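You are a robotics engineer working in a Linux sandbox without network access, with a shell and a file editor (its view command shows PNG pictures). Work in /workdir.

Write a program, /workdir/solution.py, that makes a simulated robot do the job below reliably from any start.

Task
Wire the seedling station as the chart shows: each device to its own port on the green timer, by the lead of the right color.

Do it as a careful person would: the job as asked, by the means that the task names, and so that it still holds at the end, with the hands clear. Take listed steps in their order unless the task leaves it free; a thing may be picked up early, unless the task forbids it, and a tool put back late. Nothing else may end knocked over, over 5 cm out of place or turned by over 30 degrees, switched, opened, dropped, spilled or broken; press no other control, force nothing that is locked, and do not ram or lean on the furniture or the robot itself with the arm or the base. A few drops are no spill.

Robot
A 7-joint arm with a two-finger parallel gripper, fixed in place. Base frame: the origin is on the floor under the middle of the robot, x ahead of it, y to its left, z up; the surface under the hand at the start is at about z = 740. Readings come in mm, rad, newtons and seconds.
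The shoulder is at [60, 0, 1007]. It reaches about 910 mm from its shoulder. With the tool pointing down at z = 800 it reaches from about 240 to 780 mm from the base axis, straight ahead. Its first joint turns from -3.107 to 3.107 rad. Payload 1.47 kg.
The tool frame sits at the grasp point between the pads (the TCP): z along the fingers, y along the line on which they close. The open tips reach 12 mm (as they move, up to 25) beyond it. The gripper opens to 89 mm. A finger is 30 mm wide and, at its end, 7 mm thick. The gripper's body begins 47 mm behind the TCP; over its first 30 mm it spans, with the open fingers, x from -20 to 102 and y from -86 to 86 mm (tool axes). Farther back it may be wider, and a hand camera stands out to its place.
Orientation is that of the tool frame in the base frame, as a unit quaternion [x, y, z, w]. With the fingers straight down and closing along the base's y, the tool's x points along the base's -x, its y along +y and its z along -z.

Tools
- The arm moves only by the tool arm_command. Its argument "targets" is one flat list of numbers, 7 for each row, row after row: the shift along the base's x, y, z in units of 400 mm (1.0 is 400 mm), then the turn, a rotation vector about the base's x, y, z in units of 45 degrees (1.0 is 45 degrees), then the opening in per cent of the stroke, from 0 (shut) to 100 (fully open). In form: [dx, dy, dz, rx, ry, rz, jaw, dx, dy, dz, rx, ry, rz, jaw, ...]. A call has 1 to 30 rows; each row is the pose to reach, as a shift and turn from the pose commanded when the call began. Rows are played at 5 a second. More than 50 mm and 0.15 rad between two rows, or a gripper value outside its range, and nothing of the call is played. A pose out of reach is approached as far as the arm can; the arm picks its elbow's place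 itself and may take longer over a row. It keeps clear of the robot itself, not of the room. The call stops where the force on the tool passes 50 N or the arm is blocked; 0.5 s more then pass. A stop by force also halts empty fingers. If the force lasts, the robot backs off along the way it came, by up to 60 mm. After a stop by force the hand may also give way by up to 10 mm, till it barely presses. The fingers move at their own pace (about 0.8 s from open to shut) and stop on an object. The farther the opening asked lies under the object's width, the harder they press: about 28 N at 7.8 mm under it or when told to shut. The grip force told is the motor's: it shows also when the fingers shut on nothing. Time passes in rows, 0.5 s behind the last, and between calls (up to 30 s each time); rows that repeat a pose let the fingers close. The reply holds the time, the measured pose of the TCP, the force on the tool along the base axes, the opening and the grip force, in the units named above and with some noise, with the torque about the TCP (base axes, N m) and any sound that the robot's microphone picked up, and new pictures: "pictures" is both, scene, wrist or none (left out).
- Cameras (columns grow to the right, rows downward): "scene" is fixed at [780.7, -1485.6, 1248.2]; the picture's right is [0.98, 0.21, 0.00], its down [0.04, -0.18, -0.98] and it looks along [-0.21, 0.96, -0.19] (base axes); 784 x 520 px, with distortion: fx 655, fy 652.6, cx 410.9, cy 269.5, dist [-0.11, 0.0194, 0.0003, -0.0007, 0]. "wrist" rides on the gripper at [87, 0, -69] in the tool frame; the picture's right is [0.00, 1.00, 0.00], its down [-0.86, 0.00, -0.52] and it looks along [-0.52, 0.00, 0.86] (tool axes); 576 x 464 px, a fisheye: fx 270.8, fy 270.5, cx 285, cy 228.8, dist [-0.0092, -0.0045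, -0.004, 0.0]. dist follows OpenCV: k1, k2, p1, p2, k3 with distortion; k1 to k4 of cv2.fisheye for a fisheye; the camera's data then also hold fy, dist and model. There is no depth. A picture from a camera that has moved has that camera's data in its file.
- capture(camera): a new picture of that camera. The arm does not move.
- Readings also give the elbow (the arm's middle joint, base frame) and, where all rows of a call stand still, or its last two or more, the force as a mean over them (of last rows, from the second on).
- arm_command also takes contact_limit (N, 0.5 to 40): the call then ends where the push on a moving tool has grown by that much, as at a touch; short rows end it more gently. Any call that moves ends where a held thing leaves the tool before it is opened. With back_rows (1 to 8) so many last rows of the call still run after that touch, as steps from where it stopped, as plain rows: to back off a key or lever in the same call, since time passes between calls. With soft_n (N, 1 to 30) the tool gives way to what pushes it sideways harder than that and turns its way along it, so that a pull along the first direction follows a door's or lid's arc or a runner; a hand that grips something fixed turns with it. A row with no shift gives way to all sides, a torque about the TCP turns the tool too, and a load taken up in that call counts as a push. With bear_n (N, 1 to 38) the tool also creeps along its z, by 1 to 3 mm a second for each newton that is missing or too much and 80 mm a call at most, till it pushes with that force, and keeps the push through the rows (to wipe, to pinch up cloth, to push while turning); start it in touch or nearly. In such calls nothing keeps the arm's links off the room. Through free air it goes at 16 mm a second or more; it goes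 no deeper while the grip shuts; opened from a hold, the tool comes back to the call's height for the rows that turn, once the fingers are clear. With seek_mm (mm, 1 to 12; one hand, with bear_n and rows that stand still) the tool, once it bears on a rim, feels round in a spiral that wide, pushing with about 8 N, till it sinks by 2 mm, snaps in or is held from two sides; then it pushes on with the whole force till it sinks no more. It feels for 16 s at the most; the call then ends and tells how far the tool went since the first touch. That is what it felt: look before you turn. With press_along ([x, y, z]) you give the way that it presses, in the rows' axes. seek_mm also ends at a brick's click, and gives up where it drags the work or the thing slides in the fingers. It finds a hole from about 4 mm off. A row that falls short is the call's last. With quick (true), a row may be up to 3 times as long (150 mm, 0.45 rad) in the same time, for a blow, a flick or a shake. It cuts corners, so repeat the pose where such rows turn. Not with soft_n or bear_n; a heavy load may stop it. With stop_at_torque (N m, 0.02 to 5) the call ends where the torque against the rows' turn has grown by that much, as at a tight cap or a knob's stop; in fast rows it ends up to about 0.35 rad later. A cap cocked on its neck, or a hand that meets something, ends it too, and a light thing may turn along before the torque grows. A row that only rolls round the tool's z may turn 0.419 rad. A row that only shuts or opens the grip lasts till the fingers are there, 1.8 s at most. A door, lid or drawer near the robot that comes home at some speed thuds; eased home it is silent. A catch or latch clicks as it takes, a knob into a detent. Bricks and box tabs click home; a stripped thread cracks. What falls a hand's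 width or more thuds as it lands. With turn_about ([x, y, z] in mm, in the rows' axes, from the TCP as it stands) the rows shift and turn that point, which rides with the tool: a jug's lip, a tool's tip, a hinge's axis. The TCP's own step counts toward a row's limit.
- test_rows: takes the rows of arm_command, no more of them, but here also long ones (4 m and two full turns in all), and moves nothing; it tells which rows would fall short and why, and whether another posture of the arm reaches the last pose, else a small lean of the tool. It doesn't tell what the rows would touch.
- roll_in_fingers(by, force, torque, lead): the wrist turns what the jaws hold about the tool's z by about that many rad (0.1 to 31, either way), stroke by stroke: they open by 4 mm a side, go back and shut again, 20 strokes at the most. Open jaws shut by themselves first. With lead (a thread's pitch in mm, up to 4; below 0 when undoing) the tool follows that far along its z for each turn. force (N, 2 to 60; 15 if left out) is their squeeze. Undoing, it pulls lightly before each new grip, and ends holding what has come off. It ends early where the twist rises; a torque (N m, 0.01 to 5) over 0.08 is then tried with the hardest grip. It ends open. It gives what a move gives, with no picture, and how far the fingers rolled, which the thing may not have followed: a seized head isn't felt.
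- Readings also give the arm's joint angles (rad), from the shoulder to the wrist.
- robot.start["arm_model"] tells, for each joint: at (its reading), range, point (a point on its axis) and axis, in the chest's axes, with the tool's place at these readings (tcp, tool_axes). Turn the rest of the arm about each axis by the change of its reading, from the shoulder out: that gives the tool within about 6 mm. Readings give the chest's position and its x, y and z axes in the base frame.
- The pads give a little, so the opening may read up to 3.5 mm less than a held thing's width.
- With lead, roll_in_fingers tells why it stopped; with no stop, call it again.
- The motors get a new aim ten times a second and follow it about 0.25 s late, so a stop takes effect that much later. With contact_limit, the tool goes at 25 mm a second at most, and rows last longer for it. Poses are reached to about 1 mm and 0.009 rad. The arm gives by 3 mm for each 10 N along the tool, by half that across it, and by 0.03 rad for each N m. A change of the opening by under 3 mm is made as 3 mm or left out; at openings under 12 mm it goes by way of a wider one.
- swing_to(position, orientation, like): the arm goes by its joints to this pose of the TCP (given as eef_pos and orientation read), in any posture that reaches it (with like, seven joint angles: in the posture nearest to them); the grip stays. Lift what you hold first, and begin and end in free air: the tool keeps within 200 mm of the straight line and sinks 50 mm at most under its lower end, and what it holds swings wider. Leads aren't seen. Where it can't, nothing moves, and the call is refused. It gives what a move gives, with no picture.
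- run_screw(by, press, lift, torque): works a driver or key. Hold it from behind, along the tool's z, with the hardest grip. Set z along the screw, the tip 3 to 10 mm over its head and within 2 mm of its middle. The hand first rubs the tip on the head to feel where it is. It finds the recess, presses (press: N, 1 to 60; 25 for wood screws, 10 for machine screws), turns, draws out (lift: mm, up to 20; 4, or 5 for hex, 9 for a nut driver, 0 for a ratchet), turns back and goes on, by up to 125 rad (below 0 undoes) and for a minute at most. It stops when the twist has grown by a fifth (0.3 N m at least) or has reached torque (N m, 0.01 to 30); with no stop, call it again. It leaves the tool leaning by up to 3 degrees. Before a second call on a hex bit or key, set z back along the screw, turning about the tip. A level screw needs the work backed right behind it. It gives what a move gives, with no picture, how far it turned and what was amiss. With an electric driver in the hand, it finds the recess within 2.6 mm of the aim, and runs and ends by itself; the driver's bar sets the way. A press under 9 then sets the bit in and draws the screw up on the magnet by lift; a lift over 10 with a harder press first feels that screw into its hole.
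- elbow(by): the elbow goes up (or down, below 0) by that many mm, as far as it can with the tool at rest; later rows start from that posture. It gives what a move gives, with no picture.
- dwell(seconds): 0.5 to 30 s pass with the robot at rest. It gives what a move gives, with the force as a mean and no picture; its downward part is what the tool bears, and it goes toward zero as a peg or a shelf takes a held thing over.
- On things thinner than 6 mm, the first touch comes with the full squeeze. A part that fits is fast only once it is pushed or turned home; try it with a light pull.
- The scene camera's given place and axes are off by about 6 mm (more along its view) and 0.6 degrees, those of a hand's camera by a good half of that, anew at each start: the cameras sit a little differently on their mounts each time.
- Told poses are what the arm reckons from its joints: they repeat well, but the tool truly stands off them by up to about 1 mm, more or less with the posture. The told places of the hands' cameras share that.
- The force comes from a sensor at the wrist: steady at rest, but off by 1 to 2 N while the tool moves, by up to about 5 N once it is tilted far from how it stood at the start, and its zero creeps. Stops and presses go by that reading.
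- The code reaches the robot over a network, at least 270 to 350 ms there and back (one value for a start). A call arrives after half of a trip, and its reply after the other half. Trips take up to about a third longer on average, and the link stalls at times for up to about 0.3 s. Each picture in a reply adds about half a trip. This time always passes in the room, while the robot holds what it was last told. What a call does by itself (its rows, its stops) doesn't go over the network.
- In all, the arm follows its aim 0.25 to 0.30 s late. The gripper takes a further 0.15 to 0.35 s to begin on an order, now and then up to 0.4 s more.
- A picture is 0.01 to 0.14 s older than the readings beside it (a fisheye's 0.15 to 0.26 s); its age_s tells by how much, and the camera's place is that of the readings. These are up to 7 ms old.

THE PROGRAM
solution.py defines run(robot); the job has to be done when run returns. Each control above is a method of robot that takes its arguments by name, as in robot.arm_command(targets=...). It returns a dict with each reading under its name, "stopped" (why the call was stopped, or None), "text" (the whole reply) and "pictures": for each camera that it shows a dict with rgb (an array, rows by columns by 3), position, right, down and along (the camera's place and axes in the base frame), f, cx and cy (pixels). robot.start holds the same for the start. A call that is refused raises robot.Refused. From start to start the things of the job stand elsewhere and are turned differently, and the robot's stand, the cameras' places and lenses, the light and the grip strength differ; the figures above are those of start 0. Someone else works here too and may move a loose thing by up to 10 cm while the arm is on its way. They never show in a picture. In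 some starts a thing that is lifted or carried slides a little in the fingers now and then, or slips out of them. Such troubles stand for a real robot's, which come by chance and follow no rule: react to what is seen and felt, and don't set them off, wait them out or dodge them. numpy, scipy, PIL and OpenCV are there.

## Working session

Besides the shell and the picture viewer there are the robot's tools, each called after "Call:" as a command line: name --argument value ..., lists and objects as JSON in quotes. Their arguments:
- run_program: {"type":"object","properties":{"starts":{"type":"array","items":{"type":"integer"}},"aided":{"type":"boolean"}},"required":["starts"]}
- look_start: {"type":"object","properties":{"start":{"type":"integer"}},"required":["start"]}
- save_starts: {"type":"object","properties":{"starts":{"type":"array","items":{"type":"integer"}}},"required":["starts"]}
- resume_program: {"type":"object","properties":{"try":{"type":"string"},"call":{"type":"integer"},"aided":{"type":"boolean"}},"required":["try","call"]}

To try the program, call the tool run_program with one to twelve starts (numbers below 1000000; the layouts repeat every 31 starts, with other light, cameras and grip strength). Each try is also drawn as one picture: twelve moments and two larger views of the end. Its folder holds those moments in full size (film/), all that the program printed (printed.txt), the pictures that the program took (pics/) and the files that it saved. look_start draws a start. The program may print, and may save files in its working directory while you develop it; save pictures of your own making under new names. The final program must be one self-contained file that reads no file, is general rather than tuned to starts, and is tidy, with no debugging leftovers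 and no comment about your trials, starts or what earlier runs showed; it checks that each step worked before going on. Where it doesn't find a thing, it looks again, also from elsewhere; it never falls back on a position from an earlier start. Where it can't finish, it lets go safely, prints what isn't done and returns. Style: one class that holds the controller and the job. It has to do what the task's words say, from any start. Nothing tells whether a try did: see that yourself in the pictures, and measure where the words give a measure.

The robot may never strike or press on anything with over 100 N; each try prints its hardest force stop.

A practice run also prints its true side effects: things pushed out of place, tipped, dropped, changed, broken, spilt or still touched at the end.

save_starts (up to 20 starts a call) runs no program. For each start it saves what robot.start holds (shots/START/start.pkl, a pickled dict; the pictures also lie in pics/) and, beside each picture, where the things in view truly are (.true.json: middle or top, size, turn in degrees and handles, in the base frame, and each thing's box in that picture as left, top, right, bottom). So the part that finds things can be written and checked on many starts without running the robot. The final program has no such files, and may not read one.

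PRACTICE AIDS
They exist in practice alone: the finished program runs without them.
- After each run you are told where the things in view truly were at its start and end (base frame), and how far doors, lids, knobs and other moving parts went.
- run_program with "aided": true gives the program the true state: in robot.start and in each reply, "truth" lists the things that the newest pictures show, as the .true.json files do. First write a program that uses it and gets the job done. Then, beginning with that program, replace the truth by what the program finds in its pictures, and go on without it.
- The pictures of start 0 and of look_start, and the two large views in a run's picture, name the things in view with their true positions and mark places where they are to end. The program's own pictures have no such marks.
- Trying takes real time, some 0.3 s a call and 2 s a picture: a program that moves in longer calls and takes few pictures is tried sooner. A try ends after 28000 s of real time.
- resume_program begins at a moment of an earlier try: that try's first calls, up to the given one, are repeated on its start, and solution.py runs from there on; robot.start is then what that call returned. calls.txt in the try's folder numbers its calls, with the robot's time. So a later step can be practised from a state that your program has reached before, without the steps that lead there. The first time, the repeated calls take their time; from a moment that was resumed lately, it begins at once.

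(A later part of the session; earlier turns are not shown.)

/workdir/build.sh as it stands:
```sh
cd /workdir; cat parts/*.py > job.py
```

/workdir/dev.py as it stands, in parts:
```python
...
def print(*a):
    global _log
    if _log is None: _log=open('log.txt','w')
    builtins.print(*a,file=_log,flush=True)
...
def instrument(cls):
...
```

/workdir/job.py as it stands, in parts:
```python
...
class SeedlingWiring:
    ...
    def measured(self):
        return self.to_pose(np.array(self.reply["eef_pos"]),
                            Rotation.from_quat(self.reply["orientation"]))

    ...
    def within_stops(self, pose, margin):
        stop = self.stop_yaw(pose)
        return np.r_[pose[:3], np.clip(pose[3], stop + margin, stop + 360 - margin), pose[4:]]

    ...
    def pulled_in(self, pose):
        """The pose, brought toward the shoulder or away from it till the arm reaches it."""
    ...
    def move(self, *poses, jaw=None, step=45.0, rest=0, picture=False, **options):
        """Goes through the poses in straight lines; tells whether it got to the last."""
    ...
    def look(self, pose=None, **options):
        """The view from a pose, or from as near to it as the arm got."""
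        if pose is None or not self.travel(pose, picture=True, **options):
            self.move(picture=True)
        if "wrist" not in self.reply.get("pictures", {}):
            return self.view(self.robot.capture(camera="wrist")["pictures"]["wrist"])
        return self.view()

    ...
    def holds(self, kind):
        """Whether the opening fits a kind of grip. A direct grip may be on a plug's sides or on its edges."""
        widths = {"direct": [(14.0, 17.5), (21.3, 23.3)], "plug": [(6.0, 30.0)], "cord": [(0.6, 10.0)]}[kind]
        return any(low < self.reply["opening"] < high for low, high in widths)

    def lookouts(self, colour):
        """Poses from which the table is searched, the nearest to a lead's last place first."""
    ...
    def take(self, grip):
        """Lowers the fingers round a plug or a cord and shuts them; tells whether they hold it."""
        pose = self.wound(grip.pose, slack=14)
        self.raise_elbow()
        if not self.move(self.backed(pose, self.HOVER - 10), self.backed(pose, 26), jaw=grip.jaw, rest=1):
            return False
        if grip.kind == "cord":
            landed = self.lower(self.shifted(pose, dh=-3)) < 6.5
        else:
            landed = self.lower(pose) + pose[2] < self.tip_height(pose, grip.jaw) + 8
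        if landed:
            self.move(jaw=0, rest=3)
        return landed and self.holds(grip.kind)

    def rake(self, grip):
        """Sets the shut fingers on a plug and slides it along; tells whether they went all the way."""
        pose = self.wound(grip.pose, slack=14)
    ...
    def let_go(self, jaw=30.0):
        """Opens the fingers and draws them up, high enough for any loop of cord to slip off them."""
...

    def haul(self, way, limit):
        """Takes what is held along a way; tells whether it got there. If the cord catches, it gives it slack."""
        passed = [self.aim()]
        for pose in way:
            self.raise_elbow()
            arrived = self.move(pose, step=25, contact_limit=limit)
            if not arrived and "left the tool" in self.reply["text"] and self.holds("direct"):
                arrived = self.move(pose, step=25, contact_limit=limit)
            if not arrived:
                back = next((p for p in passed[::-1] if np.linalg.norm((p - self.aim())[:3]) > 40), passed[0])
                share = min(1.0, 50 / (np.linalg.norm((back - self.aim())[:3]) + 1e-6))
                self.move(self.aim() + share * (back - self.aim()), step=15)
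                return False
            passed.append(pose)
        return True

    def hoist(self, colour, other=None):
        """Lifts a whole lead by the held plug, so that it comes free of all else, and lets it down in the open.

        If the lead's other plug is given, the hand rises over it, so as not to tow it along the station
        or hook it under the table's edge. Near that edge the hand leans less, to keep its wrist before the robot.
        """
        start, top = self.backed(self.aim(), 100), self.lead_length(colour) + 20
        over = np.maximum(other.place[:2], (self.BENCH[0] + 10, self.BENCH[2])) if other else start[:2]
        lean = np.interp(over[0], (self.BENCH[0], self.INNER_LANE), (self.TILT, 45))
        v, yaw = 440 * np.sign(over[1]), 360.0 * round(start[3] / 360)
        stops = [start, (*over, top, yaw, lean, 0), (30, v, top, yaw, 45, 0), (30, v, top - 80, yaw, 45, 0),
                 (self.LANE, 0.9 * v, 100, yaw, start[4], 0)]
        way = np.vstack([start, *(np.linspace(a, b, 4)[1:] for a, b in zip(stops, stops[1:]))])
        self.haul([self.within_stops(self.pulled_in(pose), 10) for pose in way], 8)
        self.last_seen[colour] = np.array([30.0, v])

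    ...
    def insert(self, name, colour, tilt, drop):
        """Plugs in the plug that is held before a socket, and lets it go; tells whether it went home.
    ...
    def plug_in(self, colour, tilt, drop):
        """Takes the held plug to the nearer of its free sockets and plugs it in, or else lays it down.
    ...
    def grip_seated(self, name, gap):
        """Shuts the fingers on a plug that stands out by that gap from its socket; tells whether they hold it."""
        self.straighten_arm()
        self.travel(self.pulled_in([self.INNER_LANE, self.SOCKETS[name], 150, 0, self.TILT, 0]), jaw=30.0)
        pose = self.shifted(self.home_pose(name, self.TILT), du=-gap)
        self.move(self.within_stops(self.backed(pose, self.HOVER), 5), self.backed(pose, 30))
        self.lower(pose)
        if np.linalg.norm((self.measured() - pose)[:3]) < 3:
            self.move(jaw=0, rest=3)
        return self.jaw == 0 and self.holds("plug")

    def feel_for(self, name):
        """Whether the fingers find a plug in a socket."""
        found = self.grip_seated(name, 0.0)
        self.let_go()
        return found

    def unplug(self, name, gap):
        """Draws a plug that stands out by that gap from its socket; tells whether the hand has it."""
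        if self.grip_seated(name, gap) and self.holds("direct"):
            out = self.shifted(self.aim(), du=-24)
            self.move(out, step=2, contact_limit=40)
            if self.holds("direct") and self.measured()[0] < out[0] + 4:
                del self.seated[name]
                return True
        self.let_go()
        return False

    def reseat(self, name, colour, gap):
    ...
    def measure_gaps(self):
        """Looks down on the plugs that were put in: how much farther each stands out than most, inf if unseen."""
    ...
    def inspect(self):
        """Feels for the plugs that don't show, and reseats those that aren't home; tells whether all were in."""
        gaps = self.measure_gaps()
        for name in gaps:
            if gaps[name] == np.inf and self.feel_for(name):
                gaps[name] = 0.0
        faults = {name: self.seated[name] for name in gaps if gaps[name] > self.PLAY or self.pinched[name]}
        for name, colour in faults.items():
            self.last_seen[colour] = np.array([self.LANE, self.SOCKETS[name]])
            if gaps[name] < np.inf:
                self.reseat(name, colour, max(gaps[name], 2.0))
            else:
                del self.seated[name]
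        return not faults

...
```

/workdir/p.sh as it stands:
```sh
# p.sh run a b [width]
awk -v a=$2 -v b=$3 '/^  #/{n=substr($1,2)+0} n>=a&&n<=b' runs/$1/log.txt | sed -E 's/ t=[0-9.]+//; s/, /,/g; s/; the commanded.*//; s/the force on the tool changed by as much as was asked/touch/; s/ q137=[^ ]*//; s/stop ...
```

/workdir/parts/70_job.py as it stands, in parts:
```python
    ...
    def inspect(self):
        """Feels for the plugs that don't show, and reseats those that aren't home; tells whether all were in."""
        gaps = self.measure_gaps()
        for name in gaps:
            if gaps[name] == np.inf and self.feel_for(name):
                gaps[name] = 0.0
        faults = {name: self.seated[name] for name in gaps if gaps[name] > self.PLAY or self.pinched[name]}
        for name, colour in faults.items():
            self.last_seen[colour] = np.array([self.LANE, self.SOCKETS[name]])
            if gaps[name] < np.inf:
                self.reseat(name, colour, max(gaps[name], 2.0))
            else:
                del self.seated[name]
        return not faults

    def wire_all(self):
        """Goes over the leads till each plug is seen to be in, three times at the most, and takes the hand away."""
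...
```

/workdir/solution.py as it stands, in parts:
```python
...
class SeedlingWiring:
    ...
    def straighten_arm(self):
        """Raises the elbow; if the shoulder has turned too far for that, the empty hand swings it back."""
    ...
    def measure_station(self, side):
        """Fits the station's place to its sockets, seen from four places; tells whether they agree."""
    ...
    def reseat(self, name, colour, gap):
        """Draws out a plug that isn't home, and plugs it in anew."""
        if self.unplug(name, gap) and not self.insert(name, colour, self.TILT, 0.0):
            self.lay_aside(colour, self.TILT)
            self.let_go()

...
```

```bash
cd /workdir && python - <<'E'
def sub(path,a,b):
    s=open(path).read(); assert s.count(a)==1,(path,a,s.count(a)); open(path,'w').write(s.replace(a,b))
H='parts/60_handling.py'
sub(H,'''    def haul(self, way, limit):
        """Takes what is held along a way; tells whether it got there. If the cord catches, it gives it slack."""
''','''    def haul(self, way, limit, tugs=0):
        """Takes what is held along a way; tells whether it got there.

        If the cord catches, the hand tugs lightly so many times more, and then gives it slack.
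        """
''')
sub(H,'''                arrived = self.move(pose, step=25, contact_limit=limit)
            if not arrived:
''','''                arrived = self.move(pose, step=25, contact_limit=limit)
            while not arrived and tugs and self.holds("direct"):
                arrived, tugs = self.move(pose, step=25, contact_limit=limit), tugs - 1
            if not arrived:
''')
sub(H,"self.haul([self.within_stops(self.pulled_in(pose), 10) for pose in way], 8)",
      "self.haul([self.within_stops(self.pulled_in(pose), 10) for pose in way], 8, tugs=2)")
sub(H,'''        """Shuts the fingers on a plug that stands out by that gap from its socket; tells whether they hold it."""
''','''        """Shuts the fingers on a plug that stands out by that gap from its socket; tells whether they hold it.

        If they find none, the socket counts as free again.
        """
''')
sub(H,'''            self.move(jaw=0, rest=3)
        return self.jaw == 0 and self.holds("plug")
''','''            self.move(jaw=0, rest=3)
            if not self.holds("plug"):
                del self.seated[name]
        return self.jaw == 0 and self.holds("plug")
''')
sub(H,'''            self.move(out, step=2, contact_limit=40)
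            if self.holds("direct") and self.measured()[0] < out[0] + 4:
                del self.seated[name]
                return True
        self.let_go()
        return False
''','''            if not self.move(out, step=2, contact_limit=40) and self.holds("direct"):
                self.move(out, step=2, contact_limit=40)
            if self.holds("direct") and self.measured()[0] < out[0] + 4:
                del self.seated[name]
                return True
        self.let_go()
        return False
''')
J='parts/70_job.py'
sub(J,'''        gaps = self.measure_gaps()
        for name in gaps:
            if gaps[name] == np.inf and self.feel_for(name):
                gaps[name] = 0.0
        faults = {name: self.seated[name] for name in gaps if gaps[name] > self.PLAY or self.pinched[name]}
''','''        gaps, colours = self.measure_gaps(), dict(self.seated)
        for name in gaps:
            if gaps[name] == np.inf and self.feel_for(name):
                gaps[name] = 0.0
        faults = {name: colours[name] for name in gaps if gaps[name] > self.PLAY or self.pinched[name]}
''')
sub(J,"                del self.seated[name]\n        return not faults","                self.seated.pop(name, None)\n        return not faults")
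E
bash build.sh; diff job.py solution_v15.py
cat > resume915.py <<'E'
import sys; sys.path.insert(0,'/workdir')
import numpy as np, job, dev
from types import SimpleNamespace
def run(robot):
    s=dev.instrument(job.SeedlingWiring)(robot)
    s.station=np.array([394.5,366.8,45.0])
    s.seated={n:'yellow' for n in s.CHART['yellow']}; s.pinched=dict.fromkeys(s.seated,False)
    s.jaw=0
    s.backed_=s.backed
    s.backed=lambda p,d:(setattr(s,'backed',s.backed_),p)[1]
    s.hoist('red',SimpleNamespace(place=np.array([137.,-274,0])))
    s.plug_in('red',s.TILT,0.0)
    s.look(next(s.lookouts('red')),jaw=s.STROKE)
    dev.print(s.seated)
E
cp resume915.py solution.py
```

```text
1093,1097c1093,1094
<     def haul(self, way, limit, tugs=0):
<         """Takes what is held along a way; tells whether it got there.
< 
<         If the cord catches, the hand tugs lightly so many times more, and then gives it slack.
<         """
---
>     def haul(self, way, limit):
>         """Takes what is held along a way; tells whether it got there. If the cord catches, it gives it slack."""
1104,1105d1100
<             while not arrived and tugs and self.holds("direct"):
<                 arrived, tugs = self.move(pose, step=25, contact_limit=limit), tugs - 1
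1127c1122
<         self.haul([self.within_stops(self.pulled_in(pose), 10) for pose in way], 8, tugs=2)
---
>         self.haul([self.within_stops(self.pulled_in(pose), 10) for pose in way], 8)
1266,1269c1261
<         """Shuts the fingers on a plug that stands out by that gap from its socket; tells whether they hold it.
< 
<         If they find none, the socket counts as free again.
<         """
---
>         """Shuts the fingers on a plug that stands out by that gap from its socket; tells whether they hold it."""
1277,1278d1268
<             if not self.holds("plug"):
<                 del self.seated[name]
1291,1292c1281
<             if not self.move(out, step=2, contact_limit=40) and self.holds("direct"):
<                 self.move(out, step=2, contact_limit=40)
---
>             self.move(out, step=2, contact_limit=40)
1392c1381
<         gaps, colours = self.measure_gaps(), dict(self.seated)
---
>         gaps = self.measure_gaps()
1396c1385
<         faults = {name: colours[name] for name in gaps if gaps[name] > self.PLAY or self.pinched[name]}
---
>         faults = {name: self.seated[name] for name in gaps if gaps[name] > self.PLAY or self.pinched[name]}
1402c1391
<                 self.seated.pop(name, None)
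---
>                 del self.seated[name]
```

Call:
resume_program --try "061_start915" --call 171 --aided true

```text
start 915: the program ran to its end; ended at 655 s after 39 calls; force stops 0; side effects: none; picture: runs/064_start915/film.png
truly, at the start (base frame, mm): red lead middle [611.0, 234.0, 820.0]; red plug middle [687.0, 269.0, 748.0], turned -72.0 degrees; yellow lead middle [164.0, 568.0, 743.0]; yellow plug middle [207.0, 671.0, 748.0], turned -28.0 degrees; yellow plug middle [249.0, 648.0, 748.0], turned -28.0 degrees; blue lead middle [726.0, 178.0, 743.0]; blue plug middle [834.0, 214.0, 748.0], turned -84.0 degrees; blue plug middle [839.0, 166.0, 748.0], turned -84.0 degrees; white lead middle [60.0, 697.0, 742.0]; white plug middle [174.0, 800.0, 748.0], turned -57.0 degrees; white plug middle [200.0, 760.0, 748.0], turned -57.0 degrees
truly, at the end (base frame, mm): red lead middle [503.0, 155.0, 753.0]; red plug middle [723.0, 71.0, 751.0], turned 13.0 degrees; red plug middle [380.0, 250.0, 748.0], turned -46.0 degrees; yellow lead middle [301.0, 396.0, 757.0]; yellow plug middle [273.0, 467.0, 780.0], turned -44.0 degrees; yellow plug middle [366.0, 375.0, 780.0], turned -45.0 degrees; blue lead middle [755.0, 95.0, 743.0]; blue plug middle [816.0, 191.0, 748.0], turned -42.0 degrees; blue plug middle [842.0, 164.0, 748.0], turned -47.0 degrees; white lead middle [60.0, 697.0, 742.0]; white plug middle [174.0, 800.0, 748.0], turned -57.0 degrees; white plug middle [200.0, 760.0, 748.0], turned -57.0 degrees; wiring chart middle [710.0, 565.0, 873.0], turned -44.0 degrees
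```

```bash
cd /workdir && cp solution_v15.py solution.py && d=$(ls -d runs/*_start915 | tail -1) && echo $d && grep -v " elbo " $d/log.txt | sed -E 's/ t=[0-9.]+//; s/, /,/g; s/; the commanded.*//; s/the force on the tool changed by as much as was asked/touch/; s/ arm_//' | cut -c1-200 | head -70; cat $d/printed.txt; bash p.sh 029_start388 0 9999 170 | grep -A7 ">> hoist" | head -30;  bash p.sh 039_start529 0 9999 170 | grep -A7 ">> hoist" | head -30
```

```text
runs/064_start915
>> hoist
  #1 at=[-16.9,-127.3,251.8,0.1,22.4,0.2] F=[0.0,-0.4,0.0] w=16.7 q137=0.3,0.2,2.7  
  #2 at=[33.7,-176.9,369.6,0.2,29.7,0.2] F=[0.2,-0.5,0.0] w=16.7 q137=0.3,0.1,2.7  
  #3 at=[84.9,-225.0,486.3,0.6,37.7,-0.0] F=[0.3,-0.3,0.2] w=16.7 q137=0.3,0.1,2.6  
  #4 at=[81.2,-251.7,605.4,-0.4,45.1,0.2] F=[-0.1,0.1,-0.4] w=16.7 q137=0.2,0.1,2.7  
  #5 at=[48.7,-302.7,604.0,0.0,45.0,-0.1] F=[0.2,-0.2,0.4] w=16.7 q137=0.1,0.0,2.5  
  #6 at=[6.2,-346.4,605.3,0.1,45.0,0.0] F=[0.5,-0.5,0.3] w=16.7 q137=0.0,-0.0,2.4  
  #7 at=[-40.9,-384.1,604.9,0.0,45.0,-0.1] F=[0.3,-0.4,0.2] w=16.7 q137=-0.1,-0.1,2.3  
  #8 at=[-16.4,-402.4,577.5,0.1,45.0,0.0] F=[0.1,-0.1,0.3] w=16.7 q137=-0.1,-0.1,2.3  
  #9 at=[7.0,-421.1,550.7,0.1,45.1,0.0] F=[0.4,-0.4,0.5] w=16.7 q137=-0.1,-0.0,2.3  
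  #10 at=[25.5,-437.4,524.7,-0.2,45.0,-0.1] F=[0.3,-0.4,0.5] w=16.5 q137=-0.1,-0.0,2.2  
  #11 at=[-20.2,-425.4,383.3,0.2,37.4,-0.0] F=[-0.0,-0.7,0.4] w=16.7 q137=-0.0,-0.1,2.1  
  #12 at=[-70.1,-410.4,240.8,0.1,29.6,-0.1] F=[0.1,-0.6,0.0] w=16.7 q137=-0.0,-0.1,1.9  
  #13 at=[-119.8,-395.4,99.6,-0.4,22.3,0.1] F=[0.1,-0.5,-0.1] w=16.7 q137=-0.0,-0.1,1.8  
<< hoist 
>> plug_in
  #14 at=[-120.0,-396.7,100.5,-0.4,22.4,0.0] F=[0.0,-0.6,-0.1] w=16.7 q137=-0.0,-0.1,1.8  
  #15 at=[-119.8,-395.4,99.4,-0.4,22.3,0.1] F=[0.2,-0.4,0.0] w=16.7 q137=-0.0,-0.1,1.8  
  #16 at=[-119.9,-394.6,70.2,-0.4,22.3,0.1] F=[-0.0,-0.4,0.4] w=16.5 q137=-0.0,-0.0,1.7  
  #17 at=[-119.9,-316.7,70.0,-0.3,20.7,0.1] F=[0.4,-0.2,0.2] w=16.5 q137=0.1,0.0,1.9  
  #18 at=[-120.0,-236.6,70.0,0.3,18.7,-0.1] F=[0.1,-0.4,0.2] w=16.7 q137=0.2,0.1,2.1  
  #19 at=[-119.8,-157.4,69.5,-0.4,16.6,-0.4] F=[-0.1,-0.4,-0.2] w=16.7 q137=0.2,0.2,2.4  
  #20 at=[-119.9,-78.0,70.8,-0.0,15.3,0.3] F=[0.1,0.6,0.4] w=17.2 q137=0.3,0.4,2.7  
  #22 at=[-55.5,-78.3,68.7,-0.2,14.6,0.2] F=[0.2,-0.5,-0.1] w=17.6 q137=0.2,0.4,2.9  
  #24 at=[-54.4,-77.4,69.0,-0.1,15.0,-0.1] F=[0.1,-0.5,-0.2] w=17.6 q137=0.2,0.4,2.9  
  #26 at=[-46.4,-78.0,40.1,0.3,15.0,-0.2] F=[0.5,-0.2,0.4] w=17.6 q137=0.2,0.4,3.0  
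>> lay_aside
  #27 at=[-46.9,-77.9,40.4,0.3,15.0,-0.2] F=[0.3,-0.3,-0.1] w=17.6 q137=0.2,0.4,3.0  
  #28 at=[-46.9,-77.9,40.4,0.3,15.0,-0.2] F=[0.2,-0.4,0.1] w=17.6 q137=0.2,0.4,3.0 PIC TRUE r[23,-441,11]/59/90 r[-41,-77,38]/3/91 y[-15,157,40]/1/90 y[-14,26,40]/0/90 b[174,-422,8]/3/90 b[173,-460,8]
  #30 at=[-46.9,-77.9,40.4,0.3,15.0,-0.2] F=[0.2,-0.4,0.1] w=17.6 q137=0.2,0.4,3.0  
  #32 at=[-72.9,-77.2,40.2,0.3,15.0,-0.2] F=[0.5,-0.4,0.1] w=17.6 q137=0.2,0.4,2.9  
  #34 at=[-100.5,-74.4,40.7,0.3,15.0,0.2] F=[0.3,-0.6,0.2] w=17.6 q137=0.2,0.5,2.8  
>> set_down
  #35 at=[-100.8,-74.2,11.4,0.3,14.9,0.1] F=[-0.1,-0.2,1.2] w=17.2 q137=0.2,0.4,2.9  stopped in row 4: touch
<< set_down 
<< lay_aside True
  #36 at=[-100.8,-74.2,11.4,0.3,14.9,0.1] F=[0.1,-0.2,0.9] w=29.9 q137=0.2,0.4,2.9  
  #37 at=[-159.0,-75.5,232.3,6.2,0.2,0.2] F=[0.1,-0.3,0.4] w=29.9 q137=0.1,0.4,2.7  
<< plug_in False
  #38 at=[-59.5,-180.2,169.8,0.0,-0.1,0.1] F=[0.1,-0.3,0.4] w=29.9 q137=-0.0,0.5,2.8  
  #39 at=[-59.9,-180.0,170.1,0.0,0.0,0.0] F=[-0.1,-0.3,0.3] w=88.4 q137=-0.0,0.5,2.8 PIC TRUE r[23,-441,11]/58/90 r[-93,-72,8]/-1/90 y[-15,157,40]/1/90 y[-14,26,40]/0/90 b[174,-422,8]/3/90 b[173,-460,
{'timer LAMP': 'yellow','grow lamp': 'yellow'}
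>> hoist
#192 at=[-70.8,-78.1,136.1,-0.3,15.0,-0.4] F=[-0.6,-2.0,-0.2] w=16.1  
#193 at=[-0.9,-142.9,292.6,-0.1,25.0,-0.1] F=[-0.7,-1.7,-0.3] w=16.1  
#194 at=[65.9,-203.4,440.1,0.2,34.4,-0.1] F=[-0.4,0.5,-0.5] w=18.9  stopped in row 8: touch
#195 at=[46.3,-185.1,397.7,0.0,31.7,-0.2] F=[-0.4,0.6,-0.5] w=18.9  
<< hoist 
>> plug_in
#196 at=[46.3,-185.6,397.5,0.0,31.7,-0.2] F=[-0.4,0.6,-0.4] w=18.9  
>> hoist
#10 at=[-71.0,-77.3,136.8,-0.0,14.8,-0.1] F=[-0.1,0.0,0.1] w=16.0 PIC TRUE r[-192,-98,-328]/89/40 r[-67,-78,137]/0/90 y[-15,157,40]/0/90 y[-15,26,40]/0/90 b[107,-415,8]/-
#11 at=[-70.7,-77.0,292.7,0.1,25.0,-0.1] F=[0.3,-0.1,-0.2] w=16.0 PIC TRUE r[-208,-86,-196]/110/39 r[-67,-77,293]/0/100 y[-15,157,40]/0/90 y[-15,26,40]/0/90 b[107,-415,8]
#12 at=[-70.5,-77.6,448.8,-0.2,34.8,0.3] F=[0.1,0.1,0.0] w=16.0 PIC TRUE r[-67,-78,450]/0/109 y[-15,157,40]/0/90 y[-15,26,40]/0/90 b[107,-415,8]/-11/90 b[97,-462,8]/-11/9
#13 at=[-69.9,-77.7,503.9,0.2,39.3,0.3] F=[-0.9,-0.3,-5.9] w=16.0 PIC stopped in row 4: touch
#14 at=[-71.1,-77.0,455.9,-0.2,35.6,-0.2] F=[0.3,0.0,0.3] w=16.0 PIC TRUE r[-203,-85,-68]/93/18 r[-67,-77,457]/0/110 y[-15,157,40]/0/90 y[-15,26,40]/0/90 b[107,-415,8]/-1
<< hoist 
>> plug_in
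```

```bash
cd /workdir && python - <<'E'
def sub(path,a,b):
    s=open(path).read(); assert s.count(a)==1,(path,a,s.count(a)); open(path,'w').write(s.replace(a,b))
sub('parts/70_job.py',"self.reseat(name, colour, max(gaps[name], 2.0))","self.reseat(name, colour, np.clip(gaps[name], 2, 10))")
E
bash build.sh
cat > resume915.py <<'E'
import sys; sys.path.insert(0,'/workdir')
import numpy as np, job, dev
def run(robot):
    s=dev.instrument(job.SeedlingWiring)(robot)
    s.station=np.array([394.5,366.8,45.0])
    s.seated={n:'yellow' for n in s.CHART['yellow']}; s.seated['timer HEAT']='red'; s.pinched=dict.fromkeys(s.seated,False)
    s.jaw=s.reply['opening']; s.last_seen['red']=np.array([137.,-274])
    s.straighten_arm()
    dev.print('measured',s.measure_station(1),s.station,s.mount)
    s.wire_all()
    dev.print(s.seated)
E
cp resume915.py solution.py
```

```text
(no output)
```

Call:
resume_program --try "061_start915" --call 219 --aided true

```text
start 915: the program ran to its end; ended at 2162 s after 508 calls; force stops 0; side effects: none; picture: runs/065_start915/film.png
truly, at the start (base frame, mm): red lead middle [611.0, 234.0, 820.0]; red plug middle [687.0, 269.0, 748.0], turned -72.0 degrees; yellow lead middle [164.0, 568.0, 743.0]; yellow plug middle [207.0, 671.0, 748.0], turned -28.0 degrees; yellow plug middle [249.0, 648.0, 748.0], turned -28.0 degrees; blue lead middle [726.0, 178.0, 743.0]; blue plug middle [834.0, 214.0, 748.0], turned -84.0 degrees; blue plug middle [839.0, 166.0, 748.0], turned -84.0 degrees; white lead middle [60.0, 697.0, 742.0]; white plug middle [174.0, 800.0, 748.0], turned -57.0 degrees; white plug middle [200.0, 760.0, 748.0], turned -57.0 degrees
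truly, at the end (base frame, mm): red lead middle [271.0, 343.0, 762.0]; red plug middle [217.0, 524.0, 780.0], turned 135.0 degrees; red plug middle [439.0, 301.0, 780.0], turned -46.0 degrees; yellow lead middle [298.0, 397.0, 758.0]; yellow plug middle [273.0, 467.0, 780.0], turned -44.0 degrees; yellow plug middle [365.0, 375.0, 780.0], turned -48.0 degrees; blue lead middle [382.0, 225.0, 759.0]; blue plug middle [495.0, 245.0, 780.0], turned -46.0 degrees; blue plug middle [403.0, 338.0, 780.0], turned -44.0 degrees; white lead middle [364.0, 228.0, 759.0]; white plug middle [552.0, 189.0, 780.0], turned -45.0 degrees; white plug middle [329.0, 411.0, 780.0], turned -45.0 degrees
```

```bash
cd /workdir && cp solution_v15.py solution.py && d=$(ls -d runs/*_start915 | tail -1) && echo $d && grep -E "^(GRIP|<<|measured|\{)|TRUE|left the tool" $d/log.txt | sed -E 's/.*(#[0-9]+).*TRUE/\1 TRUE/; s/ [ybw]\[[^ ]*//g; s/cpu.*//' | awk '/TRUE/{k=$0; sub(/^#[0-9]+/,"",k); if(k==last||k==" TRUE")next; last=k} /-> None/{n++; next} {if(n){print "(None x" n ")"; n=0}; print}' | cut -c1-190 | head -130; cat $d/printed.txt
```

```text
runs/065_start915
#4 TRUE r[137,-274,11]/-31/90 r[-24,-73,8]/5/90
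#5 TRUE r[139,-272,11]/-31/90 r[-24,-72,8]/5/90
#6 TRUE r[139,-271,11]/-31/90 r[-23,-71,8]/5/90
#8 TRUE r[137,-271,11]/-31/90 r[-25,-71,8]/5/90
measured True [395.94060877 367.24776292  44.97228041] [ 0.00362653 -0.00404079  0.00548282 -0.62873149 -0.08327378  2.43841338]
#10 TRUE r[136,-273,11]/-31/90 r[-26,-72,8]/5/90
(None x4)
#16 TRUE r[136,-273,11]/-31/90
(None x2)
#18 TRUE r[136,-273,11]/-31/90 r[-26,-72,8]/5/90
(None x1)
GRIP red -> ('red', 'plug', [-42.4, -72.4, 10.9, 2.9, 6.0, 12.0], 26.0, 'cost 13.0', 'plug', [-24.5, -71.5, 2.9], 'm0.84 s0.23', 0, 'to', [-100.0, -75.0, 3.0]) 
(None x1)
GRIP red -> ('red', 'plug', [-42.4, -72.4, 10.9, 2.9, 6.0, 12.0], 26.0, 'cost 14.6', 'plug', [-24.5, -71.5, 2.9], 'm0.84 s0.23', 0, 'to', [-100.0, -75.0, 3.0]) 
(None x1)
#25 TRUE r[136,-273,11]/-31/90
GRIP red -> ('red', 'plug', [-42.4, -72.4, 10.9, 2.9, 6.0, 12.0], 26.0, 'cost 16.4', 'plug', [-24.5, -71.5, 2.9], 'm0.84 s0.23', 0, 'to', [-100.0, -75.0, 3.0]) 
#26 TRUE r[136,-273,11]/-31/90 r[-26,-72,8]/5/90
(None x1)
GRIP red -> ('red', 'plug', [-42.4, -72.4, 10.9, 2.9, 6.0, 12.0], 26.0, 'cost 17.5', 'plug', [-24.5, -71.5, 2.9], 'm0.84 s0.23', 0, 'to', [-100.0, -75.0, 3.0]) 
(None x1)
#31 TRUE r[136,-273,11]/-31/90
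GRIP red -> ('red', 'plug', [-42.4, -72.4, 10.9, 2.9, 6.0, 12.0], 26.0, 'cost 19.3', 'plug', [-24.5, -71.5, 2.9], 'm0.84 s0.23', 0, 'to', [-100.0, -75.0, 3.0]) 
#32 TRUE r[136,-273,11]/-31/90 r[-26,-72,8]/5/90
(None x1)
<< unplug False
<< free_loose_end 
GRIP red -> ('red', 'direct', [-30.0, -73.3, 13.0, 3.4, 15.0, 0.0], 32.0, 'cost 19.4', 'plug', [-24.0, -72.9, 3.4], 'm0.78 s0.18') 
GRIP red -> ('red', 'rake', [-22.5, -62.0, 21.1, 344.6, 0.0, 45.0], 0.0, 'cost 15.2', 'plug', [-26.2, -75.5, 164.6], 'm0.79 s0.11', 0, 'to', [-41.0, -129.0, 345.0]) 
GRIP red -> ('red', 'direct', [-31.3, -73.5, 13.0, 2.8, 15.0, 0.0], 32.0, 'cost 20.8', 'plug', [-25.3, -73.2, 2.8], 'm0.75 s0.13') 
GRIP red -> ('red', 'rake', [-22.6, -61.7, 21.1, 345.2, 0.0, 45.0], 0.0, 'cost 16.6', 'plug', [-26.2, -75.2, 165.2], 'm0.79 s0.12', 0, 'to', [-41.0, -129.0, 345.0]) 
GRIP red -> ('red', 'plug', [-26.7, -73.1, 12.0, 3.9, 12.0, 0.0], 26.0, 'cost 12.0', 'plug', [-26.7, -73.1, 3.9], 'm0.75 s0.13', 0, 'to', [-75.0, 0.0, 4.0]) 
GRIP red -> ('red', 'rake', [-22.6, -71.5, 24.1, 320.4, 0.0, 45.0], 0.0, 'cost 16.6', 'plug', [-26.5, -76.2, 160.4], 'm0.81 s0.12', 0, 'to', [-67.0, -125.0, 320.0]) 
GRIP red -> ('red', 'direct', [-30.1, -72.2, 9.4, 4.5, 15.0, 0.0], 32.0, 'cost 21.6', 'plug', [-24.2, -71.7, 4.5], 'm0.83 s0.22') 
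GRIP red -> ('red', 'rake', [-22.2, -69.9, 24.1, 323.3, 0.0, 45.0], 0.0, 'cost 16.8', 'plug', [-25.8, -74.8, 163.3], 'm0.79 s0.10', 0, 'to', [-64.0, -126.0, 323.0]) 
GRIP red -> ('red', 'plug', [-31.3, -73.3, 8.3, 2.5, 12.0, 0.0], 26.0, 'cost 11.6', 'plug', [-31.3, -73.3, 2.5], 'm0.75 s0.13', 0, 'to', [-75.0, -25.0, 2.0]) 
GRIP red -> ('red', 'plug', [-27.0, -76.1, 8.3, 365.2, 12.0, 0.0], 38.5, 'cost 16.5', 'plug', [-27.0, -76.1, 160.2], 'm0.81 s0.13', 0, 'to', [-125.0, 175.0, 48.0]) 
<< take True
<< set_down 
#72 TRUE r[73,-288,8]/-111/90 r[-44,-13,8]/-9/90
GRIP red -> ('red', 'direct', [-49.1, -14.1, 14.2, 349.9, 20.0, 0.0], 26.0, 'cost 5.8', 'plug', [-43.2, -15.1, 349.9], 'm0.77 s0.32') 
GRIP red -> ('red', 'direct', [-72.7, -7.6, 9.4, 344.3, 15.0, 0.0], 32.0, 'cost 3.2', 'plug', [-67.0, -9.2, 344.3], 'm0.62 s0.00') 
GRIP red -> ('red', 'direct', [-51.2, -12.7, 14.2, 352.2, 20.0, 0.0], 21.0, 'cost 7.0', 'plug', [-45.2, -13.5, 352.2], 'm0.76 s0.13') 
<< take True
<< push_home True
<< insert True
<< plug_in True
#113 TRUE r[75,-289,8]/-95/90 r[-16,-77,40]/0/91
GRIP red -> ('red', 'cord', [-39.8, -252.2, 7.0, 341.6, 10.0, 0.0], 36.0, 'cost 13.3', 'plug', [33.8, -292.5, -21.0], 'm0.00 s0.00', 103, 'to', [-200.0, -175.0, -16.0]) 
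(None x2)
GRIP red -> ('red', 'cord', [-38.8, -207.1, 7.0, 354.2, 10.0, 0.0], 22.0, 'cost 16.3', 'plug', [75.3, -288.4, 234.1], 'm0.80 s0.34', 341, 'to', [-175.0, -25.0, 15.0]) 
(None x1)
#122 TRUE r[75,-289,8]/-95/90
(None x1)
#123 TRUE r[75,-289,8]/-95/90 r[-16,-77,40]/0/91
GRIP red -> ('red', 'cord', [-41.0, -212.4, 4.5, 359.1, 0.0, 0.0], 22.0, 'cost 17.7', 'plug', [76.0, -288.2, 232.6], 'm0.80 s0.30', 346, 'to', [-175.0, -25.0, -0.0]) 
GRIP red -> ('red', 'cord', [-26.2, -239.8, 7.0, 354.2, 10.0, 0.0], 36.0, 'cost 18.2', 'plug', [76.0, -288.2, 232.6], 'm0.80 s0.30', 240, 'to', [-200.0, -150.0, -7.0]) 
#126 TRUE r[84,-288,9]/-99/90 r[-16,-77,40]/0/91
(None x1)
#128 TRUE r[89,-287,9]/-89/90
(None x1)
#129 TRUE r[89,-287,9]/-89/90 r[-16,-77,40]/0/91
GRIP red -> ('red', 'cord', [-58.0, -160.8, 4.5, 41.7, 0.0, 0.0], 36.0, 'cost 23.8', 'plug', [89.9, -287.7, 268.9], 'm0.85 s0.26', 415, 'to', [-100.0, -125.0, 42.0]) 
GRIP red -> ('red', 'cord', [-42.1, -168.5, 9.4, 33.3, 20.0, 0.0], 36.0, 'cost 24.2', 'plug', [89.9, -287.7, 268.9], 'm0.85 s0.26', 342, 'to', [-100.0, -150.0, 40.0]) 
<< take True
<< set_down 
#142 TRUE r[95,-269,8]/59/90 r[-16,-77,40]/0/91
GRIP red -> ('red', 'cord', [-83.6, -224.4, 4.5, 3.5, 0.0, 0.0], 22.0, 'cost 18.2', 'plug', [94.5, -271.3, 267.7], 'm0.75 s0.20', 431, 'to', [-200.0, -25.0, -0.0]) 
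GRIP red -> ('red', 'cord', [-83.3, -232.1, 4.5, 340.4, 0.0, 0.0], 22.0, 'cost 16.9', 'plug', [94.5, -271.3, 267.7], 'm0.75 s0.20', 367, 'to', [-200.0, 0.0, 4.0]) 
<< take True
<< set_down 
#155 TRUE r[122,-231,8]/100/90 r[-16,-77,40]/0/91
(None x1)
GRIP red -> ('red', 'cord', [-70.4, -247.0, 4.5, 13.7, 0.0, 0.0], 22.0, 'cost 23.5', 'plug', [167.2, -226.6, 18.4], 'm0.00 s0.00', 452, 'to', [-150.0, -225.0, 8.0]) 
(None x2)
GRIP red -> ('red', 'cord', [-28.3, -172.2, 9.4, 18.3, 20.0, 0.0], 22.0, 'cost 23.0', 'plug', [167.0, -226.0, 20.0], 'm0.00 s0.00', 434, 'to', [-100.0, -175.0, 23.0]) 
GRIP red -> ('red', 'cord', [-28.5, -245.5, 7.0, 15.3, 10.0, 0.0], 22.0, 'cost 22.8', 'plug', [167.0, -226.0, 20.0], 'm0.00 s0.00', 429, 'to', [-100.0, -250.0, 15.0]) 
GRIP red -> ('red', 'cord', [-42.8, -205.5, 7.0, 27.5, 10.0, 0.0], 22.0, 'cost 22.5', 'plug', [167.0, -226.0, 20.0], 'm0.00 s0.00', 433, 'to', [-100.0, -150.0, 17.0]) 
GRIP red -> ('red', 'cord', [-83.4, -229.4, 4.5, 3.9, 0.0, 0.0], 22.0, 'cost 23.3', 'plug', [167.0, -226.0, 20.0], 'm0.00 s0.00', 435, 'to', [-150.0, -175.0, -6.0]) 
GRIP red -> ('red', 'cord', [-83.0, -236.6, 4.5, 353.1, 0.0, 0.0], 22.0, 'cost 22.8', 'plug', [167.0, -226.0, 20.0], 'm0.00 s0.00', 442, 'to', [-150.0, -175.0, -19.0]) 
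<< take True
<< set_down 
#178 TRUE r[119,-211,8]/170/90 r[-16,-77,40]/0/91
(None x1)
GRIP red -> ('red', 'cord', [-125.7, -224.5, 4.5, 123.0, 0.0, 0.0], 22.0, 'cost 20.7', 'plug', [62.2, -191.6, 18.4], 'm0.00 s0.00', 233, 'to', [-200.0, 25.0, 69.0]) 
GRIP red -> ('red', 'cord', [-85.2, -191.4, 4.5, 29.0, 0.0, 0.0], 22.0, 'cost 14.6', 'plug', [62.2, -191.6, 18.4], 'm0.00 s0.00', 247, 'to', [-200.0, 50.0, 14.0]) 
GRIP red -> ('red', 'cord', [-118.3, -183.3, 4.5, 44.8, 0.0, 0.0], 22.0, 'cost 19.1', 'plug', [62.5, -192.6, 15.9], 'm0.00 s0.00', 262, 'to', [-200.0, -25.0, 12.0]) 
GRIP red -> ('red', 'cord', [-118.2, -183.3, 4.5, 44.8, 0.0, 0.0], 22.0, 'cost 20.9', 'plug', [69.4, -185.3, 16.7], 'm0.00 s0.00', 255, 'to', [-200.0, 0.0, 7.0]) 
<< take True
<< set_down 
#195 TRUE r[97,-198,8]/176/90 r[-16,-77,40]/0/91
(None x1)
GRIP red -> ('red', 'cord', [-153.3, -184.0, 4.5, 139.0, 0.0, 0.0], 22.0, 'cost 24.7', 'plug', [140.5, -198.0, 3.4], 'm0.00 s0.00', 382, 'to', [-175.0, 25.0, 105.0]) 
GRIP red -> ('red', 'cord', [-154.6, -182.4, 4.5, 137.5, 0.0, 0.0], 22.0, 'cost 23.5', 'plug', [140.5, -198.0, 3.4], 'm0.00 s0.00', 383, 'to', [-175.0, 25.0, 104.0]) 
<< take True
<< set_down 
#209 TRUE r[96,-197,8]/178/90 r[-16,-77,40]/0/91
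(None x1)
GRIP red -> ('red', 'cord', [-154.5, -130.4, 4.5, 9.7, 0.0, 0.0], 22.0, 'cost 26.9', 'plug', [147.5, -198.5, 2.4], 'm0.00 s0.00', 454, 'to', [-175.0, -25.0, -0.0]) 
GRIP red -> ('red', 'cord', [-154.4, -131.3, 4.5, 7.8, 0.0, 0.0], 22.0, 'cost 25.6', 'plug', [147.5, -198.5, 2.4], 'm0.00 s0.00', 456, 'to', [-175.0, -25.0, -0.0]) 
<< take True
<< set_down 
#224 TRUE r[96,-197,8]/177/90 r[-16,-77,40]/0/91
(None x1)
GRIP red -> ('red', 'cord', [-76.6, -194.7, 4.5, 349.0, 0.0, 0.0], 22.0, 'cost 24.7', 'plug', [140.4, -197.6, 4.4], 'm0.00 s0.00', 287, 'to', [-175.0, -50.0, -5.0]) 
GRIP red -> ('red', 'cord', [-83.6, -192.4, 4.5, 346.3, 0.0, 0.0], 22.0, 'cost 21.0', 'plug', [154.2, -210.0, -8.1], 'm0.00 s0.00', 292, 'to', [-150.0, -175.0, -16.0]) 
<< take True
<< set_down 
(None x1)
GRIP red -> ('red', 'cord', [-150.2, -166.9, 4.5, 139.8, 0.0, 0.0], 22.0, 'cost 29.4', 'plug', [140.5, -198.0, 3.4], 'm0.00 s0.00', 395, 'to', [-175.0, 0.0, 113.0]) 
GRIP red -> ('red', 'cord', [-150.2, -166.7, 4.5, 140.7, 0.0, 0.0], 22.0, 'cost 28.0', 'plug', [140.5, -198.0, 3.4], 'm0.00 s0.00', 394, 'to', [-175.0, 0.0, 114.0]) 
<< take True
<< set_down 
<< unplug True
<< hoist 
<< push_home True
<< insert True
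<< plug_in True
<< free_loose_end 
#296 TRUE r[-28,-367,8]/125/90 r[-16,-78,40]/0/91
GRIP red -> ('red', 'direct', [-30.4, -363.0, 9.4, 301.9, 15.0, 0.0], 32.0, 'cost 2.2', 'plug', [-27.2, -368.1, 301.9], 'm0.81 s0.41') 
#298 TRUE r[-28,-367,8]/125/90
GRIP red -> ('red', 'direct', [-30.9, -361.7, 9.4, 304.5, 15.0, 0.0], 32.0, 'cost 0.6', 'plug', [-27.5, -366.7, 304.5], 'm0.83 s0.21') 
<< take True
<< push_home True
<< insert True
<< plug_in True
#333 TRUE r[-16,237,40]/-180/90 r[-16,-78,40]/0/90
GRIP blue -> ('blue', 'cord', [26.8, -479.0, 4.5, -175.8, 0.0, 0.0], 22.0, 'cost 9.7', 'plug', [170.0, -459.0, -2.8], 'm0.81 s0.25', 146, 'to', [-50.0, -450.0, 172.0]) 
#335 TRUE r[-16,237,40]/-180/90
```

```bash
cd /workdir && bash build.sh && cp job.py solution_v16.py && cp job.py solution.py && rm -rf parts_v16 && cp -r parts parts_v16 && python -m py_compile solution.py && diff solution.py solution_v15.py | grep -c '^[<>]'; awk 'length>120' solution.py | wc -l; grep -nE "open\(|truth|pickle|import (os|sys)" solution.py; ls -d runs/*_start{932,937,939,944,946,947,949,951,954,958,977,1070} 2>/dev/null
```

```text
29
0
```

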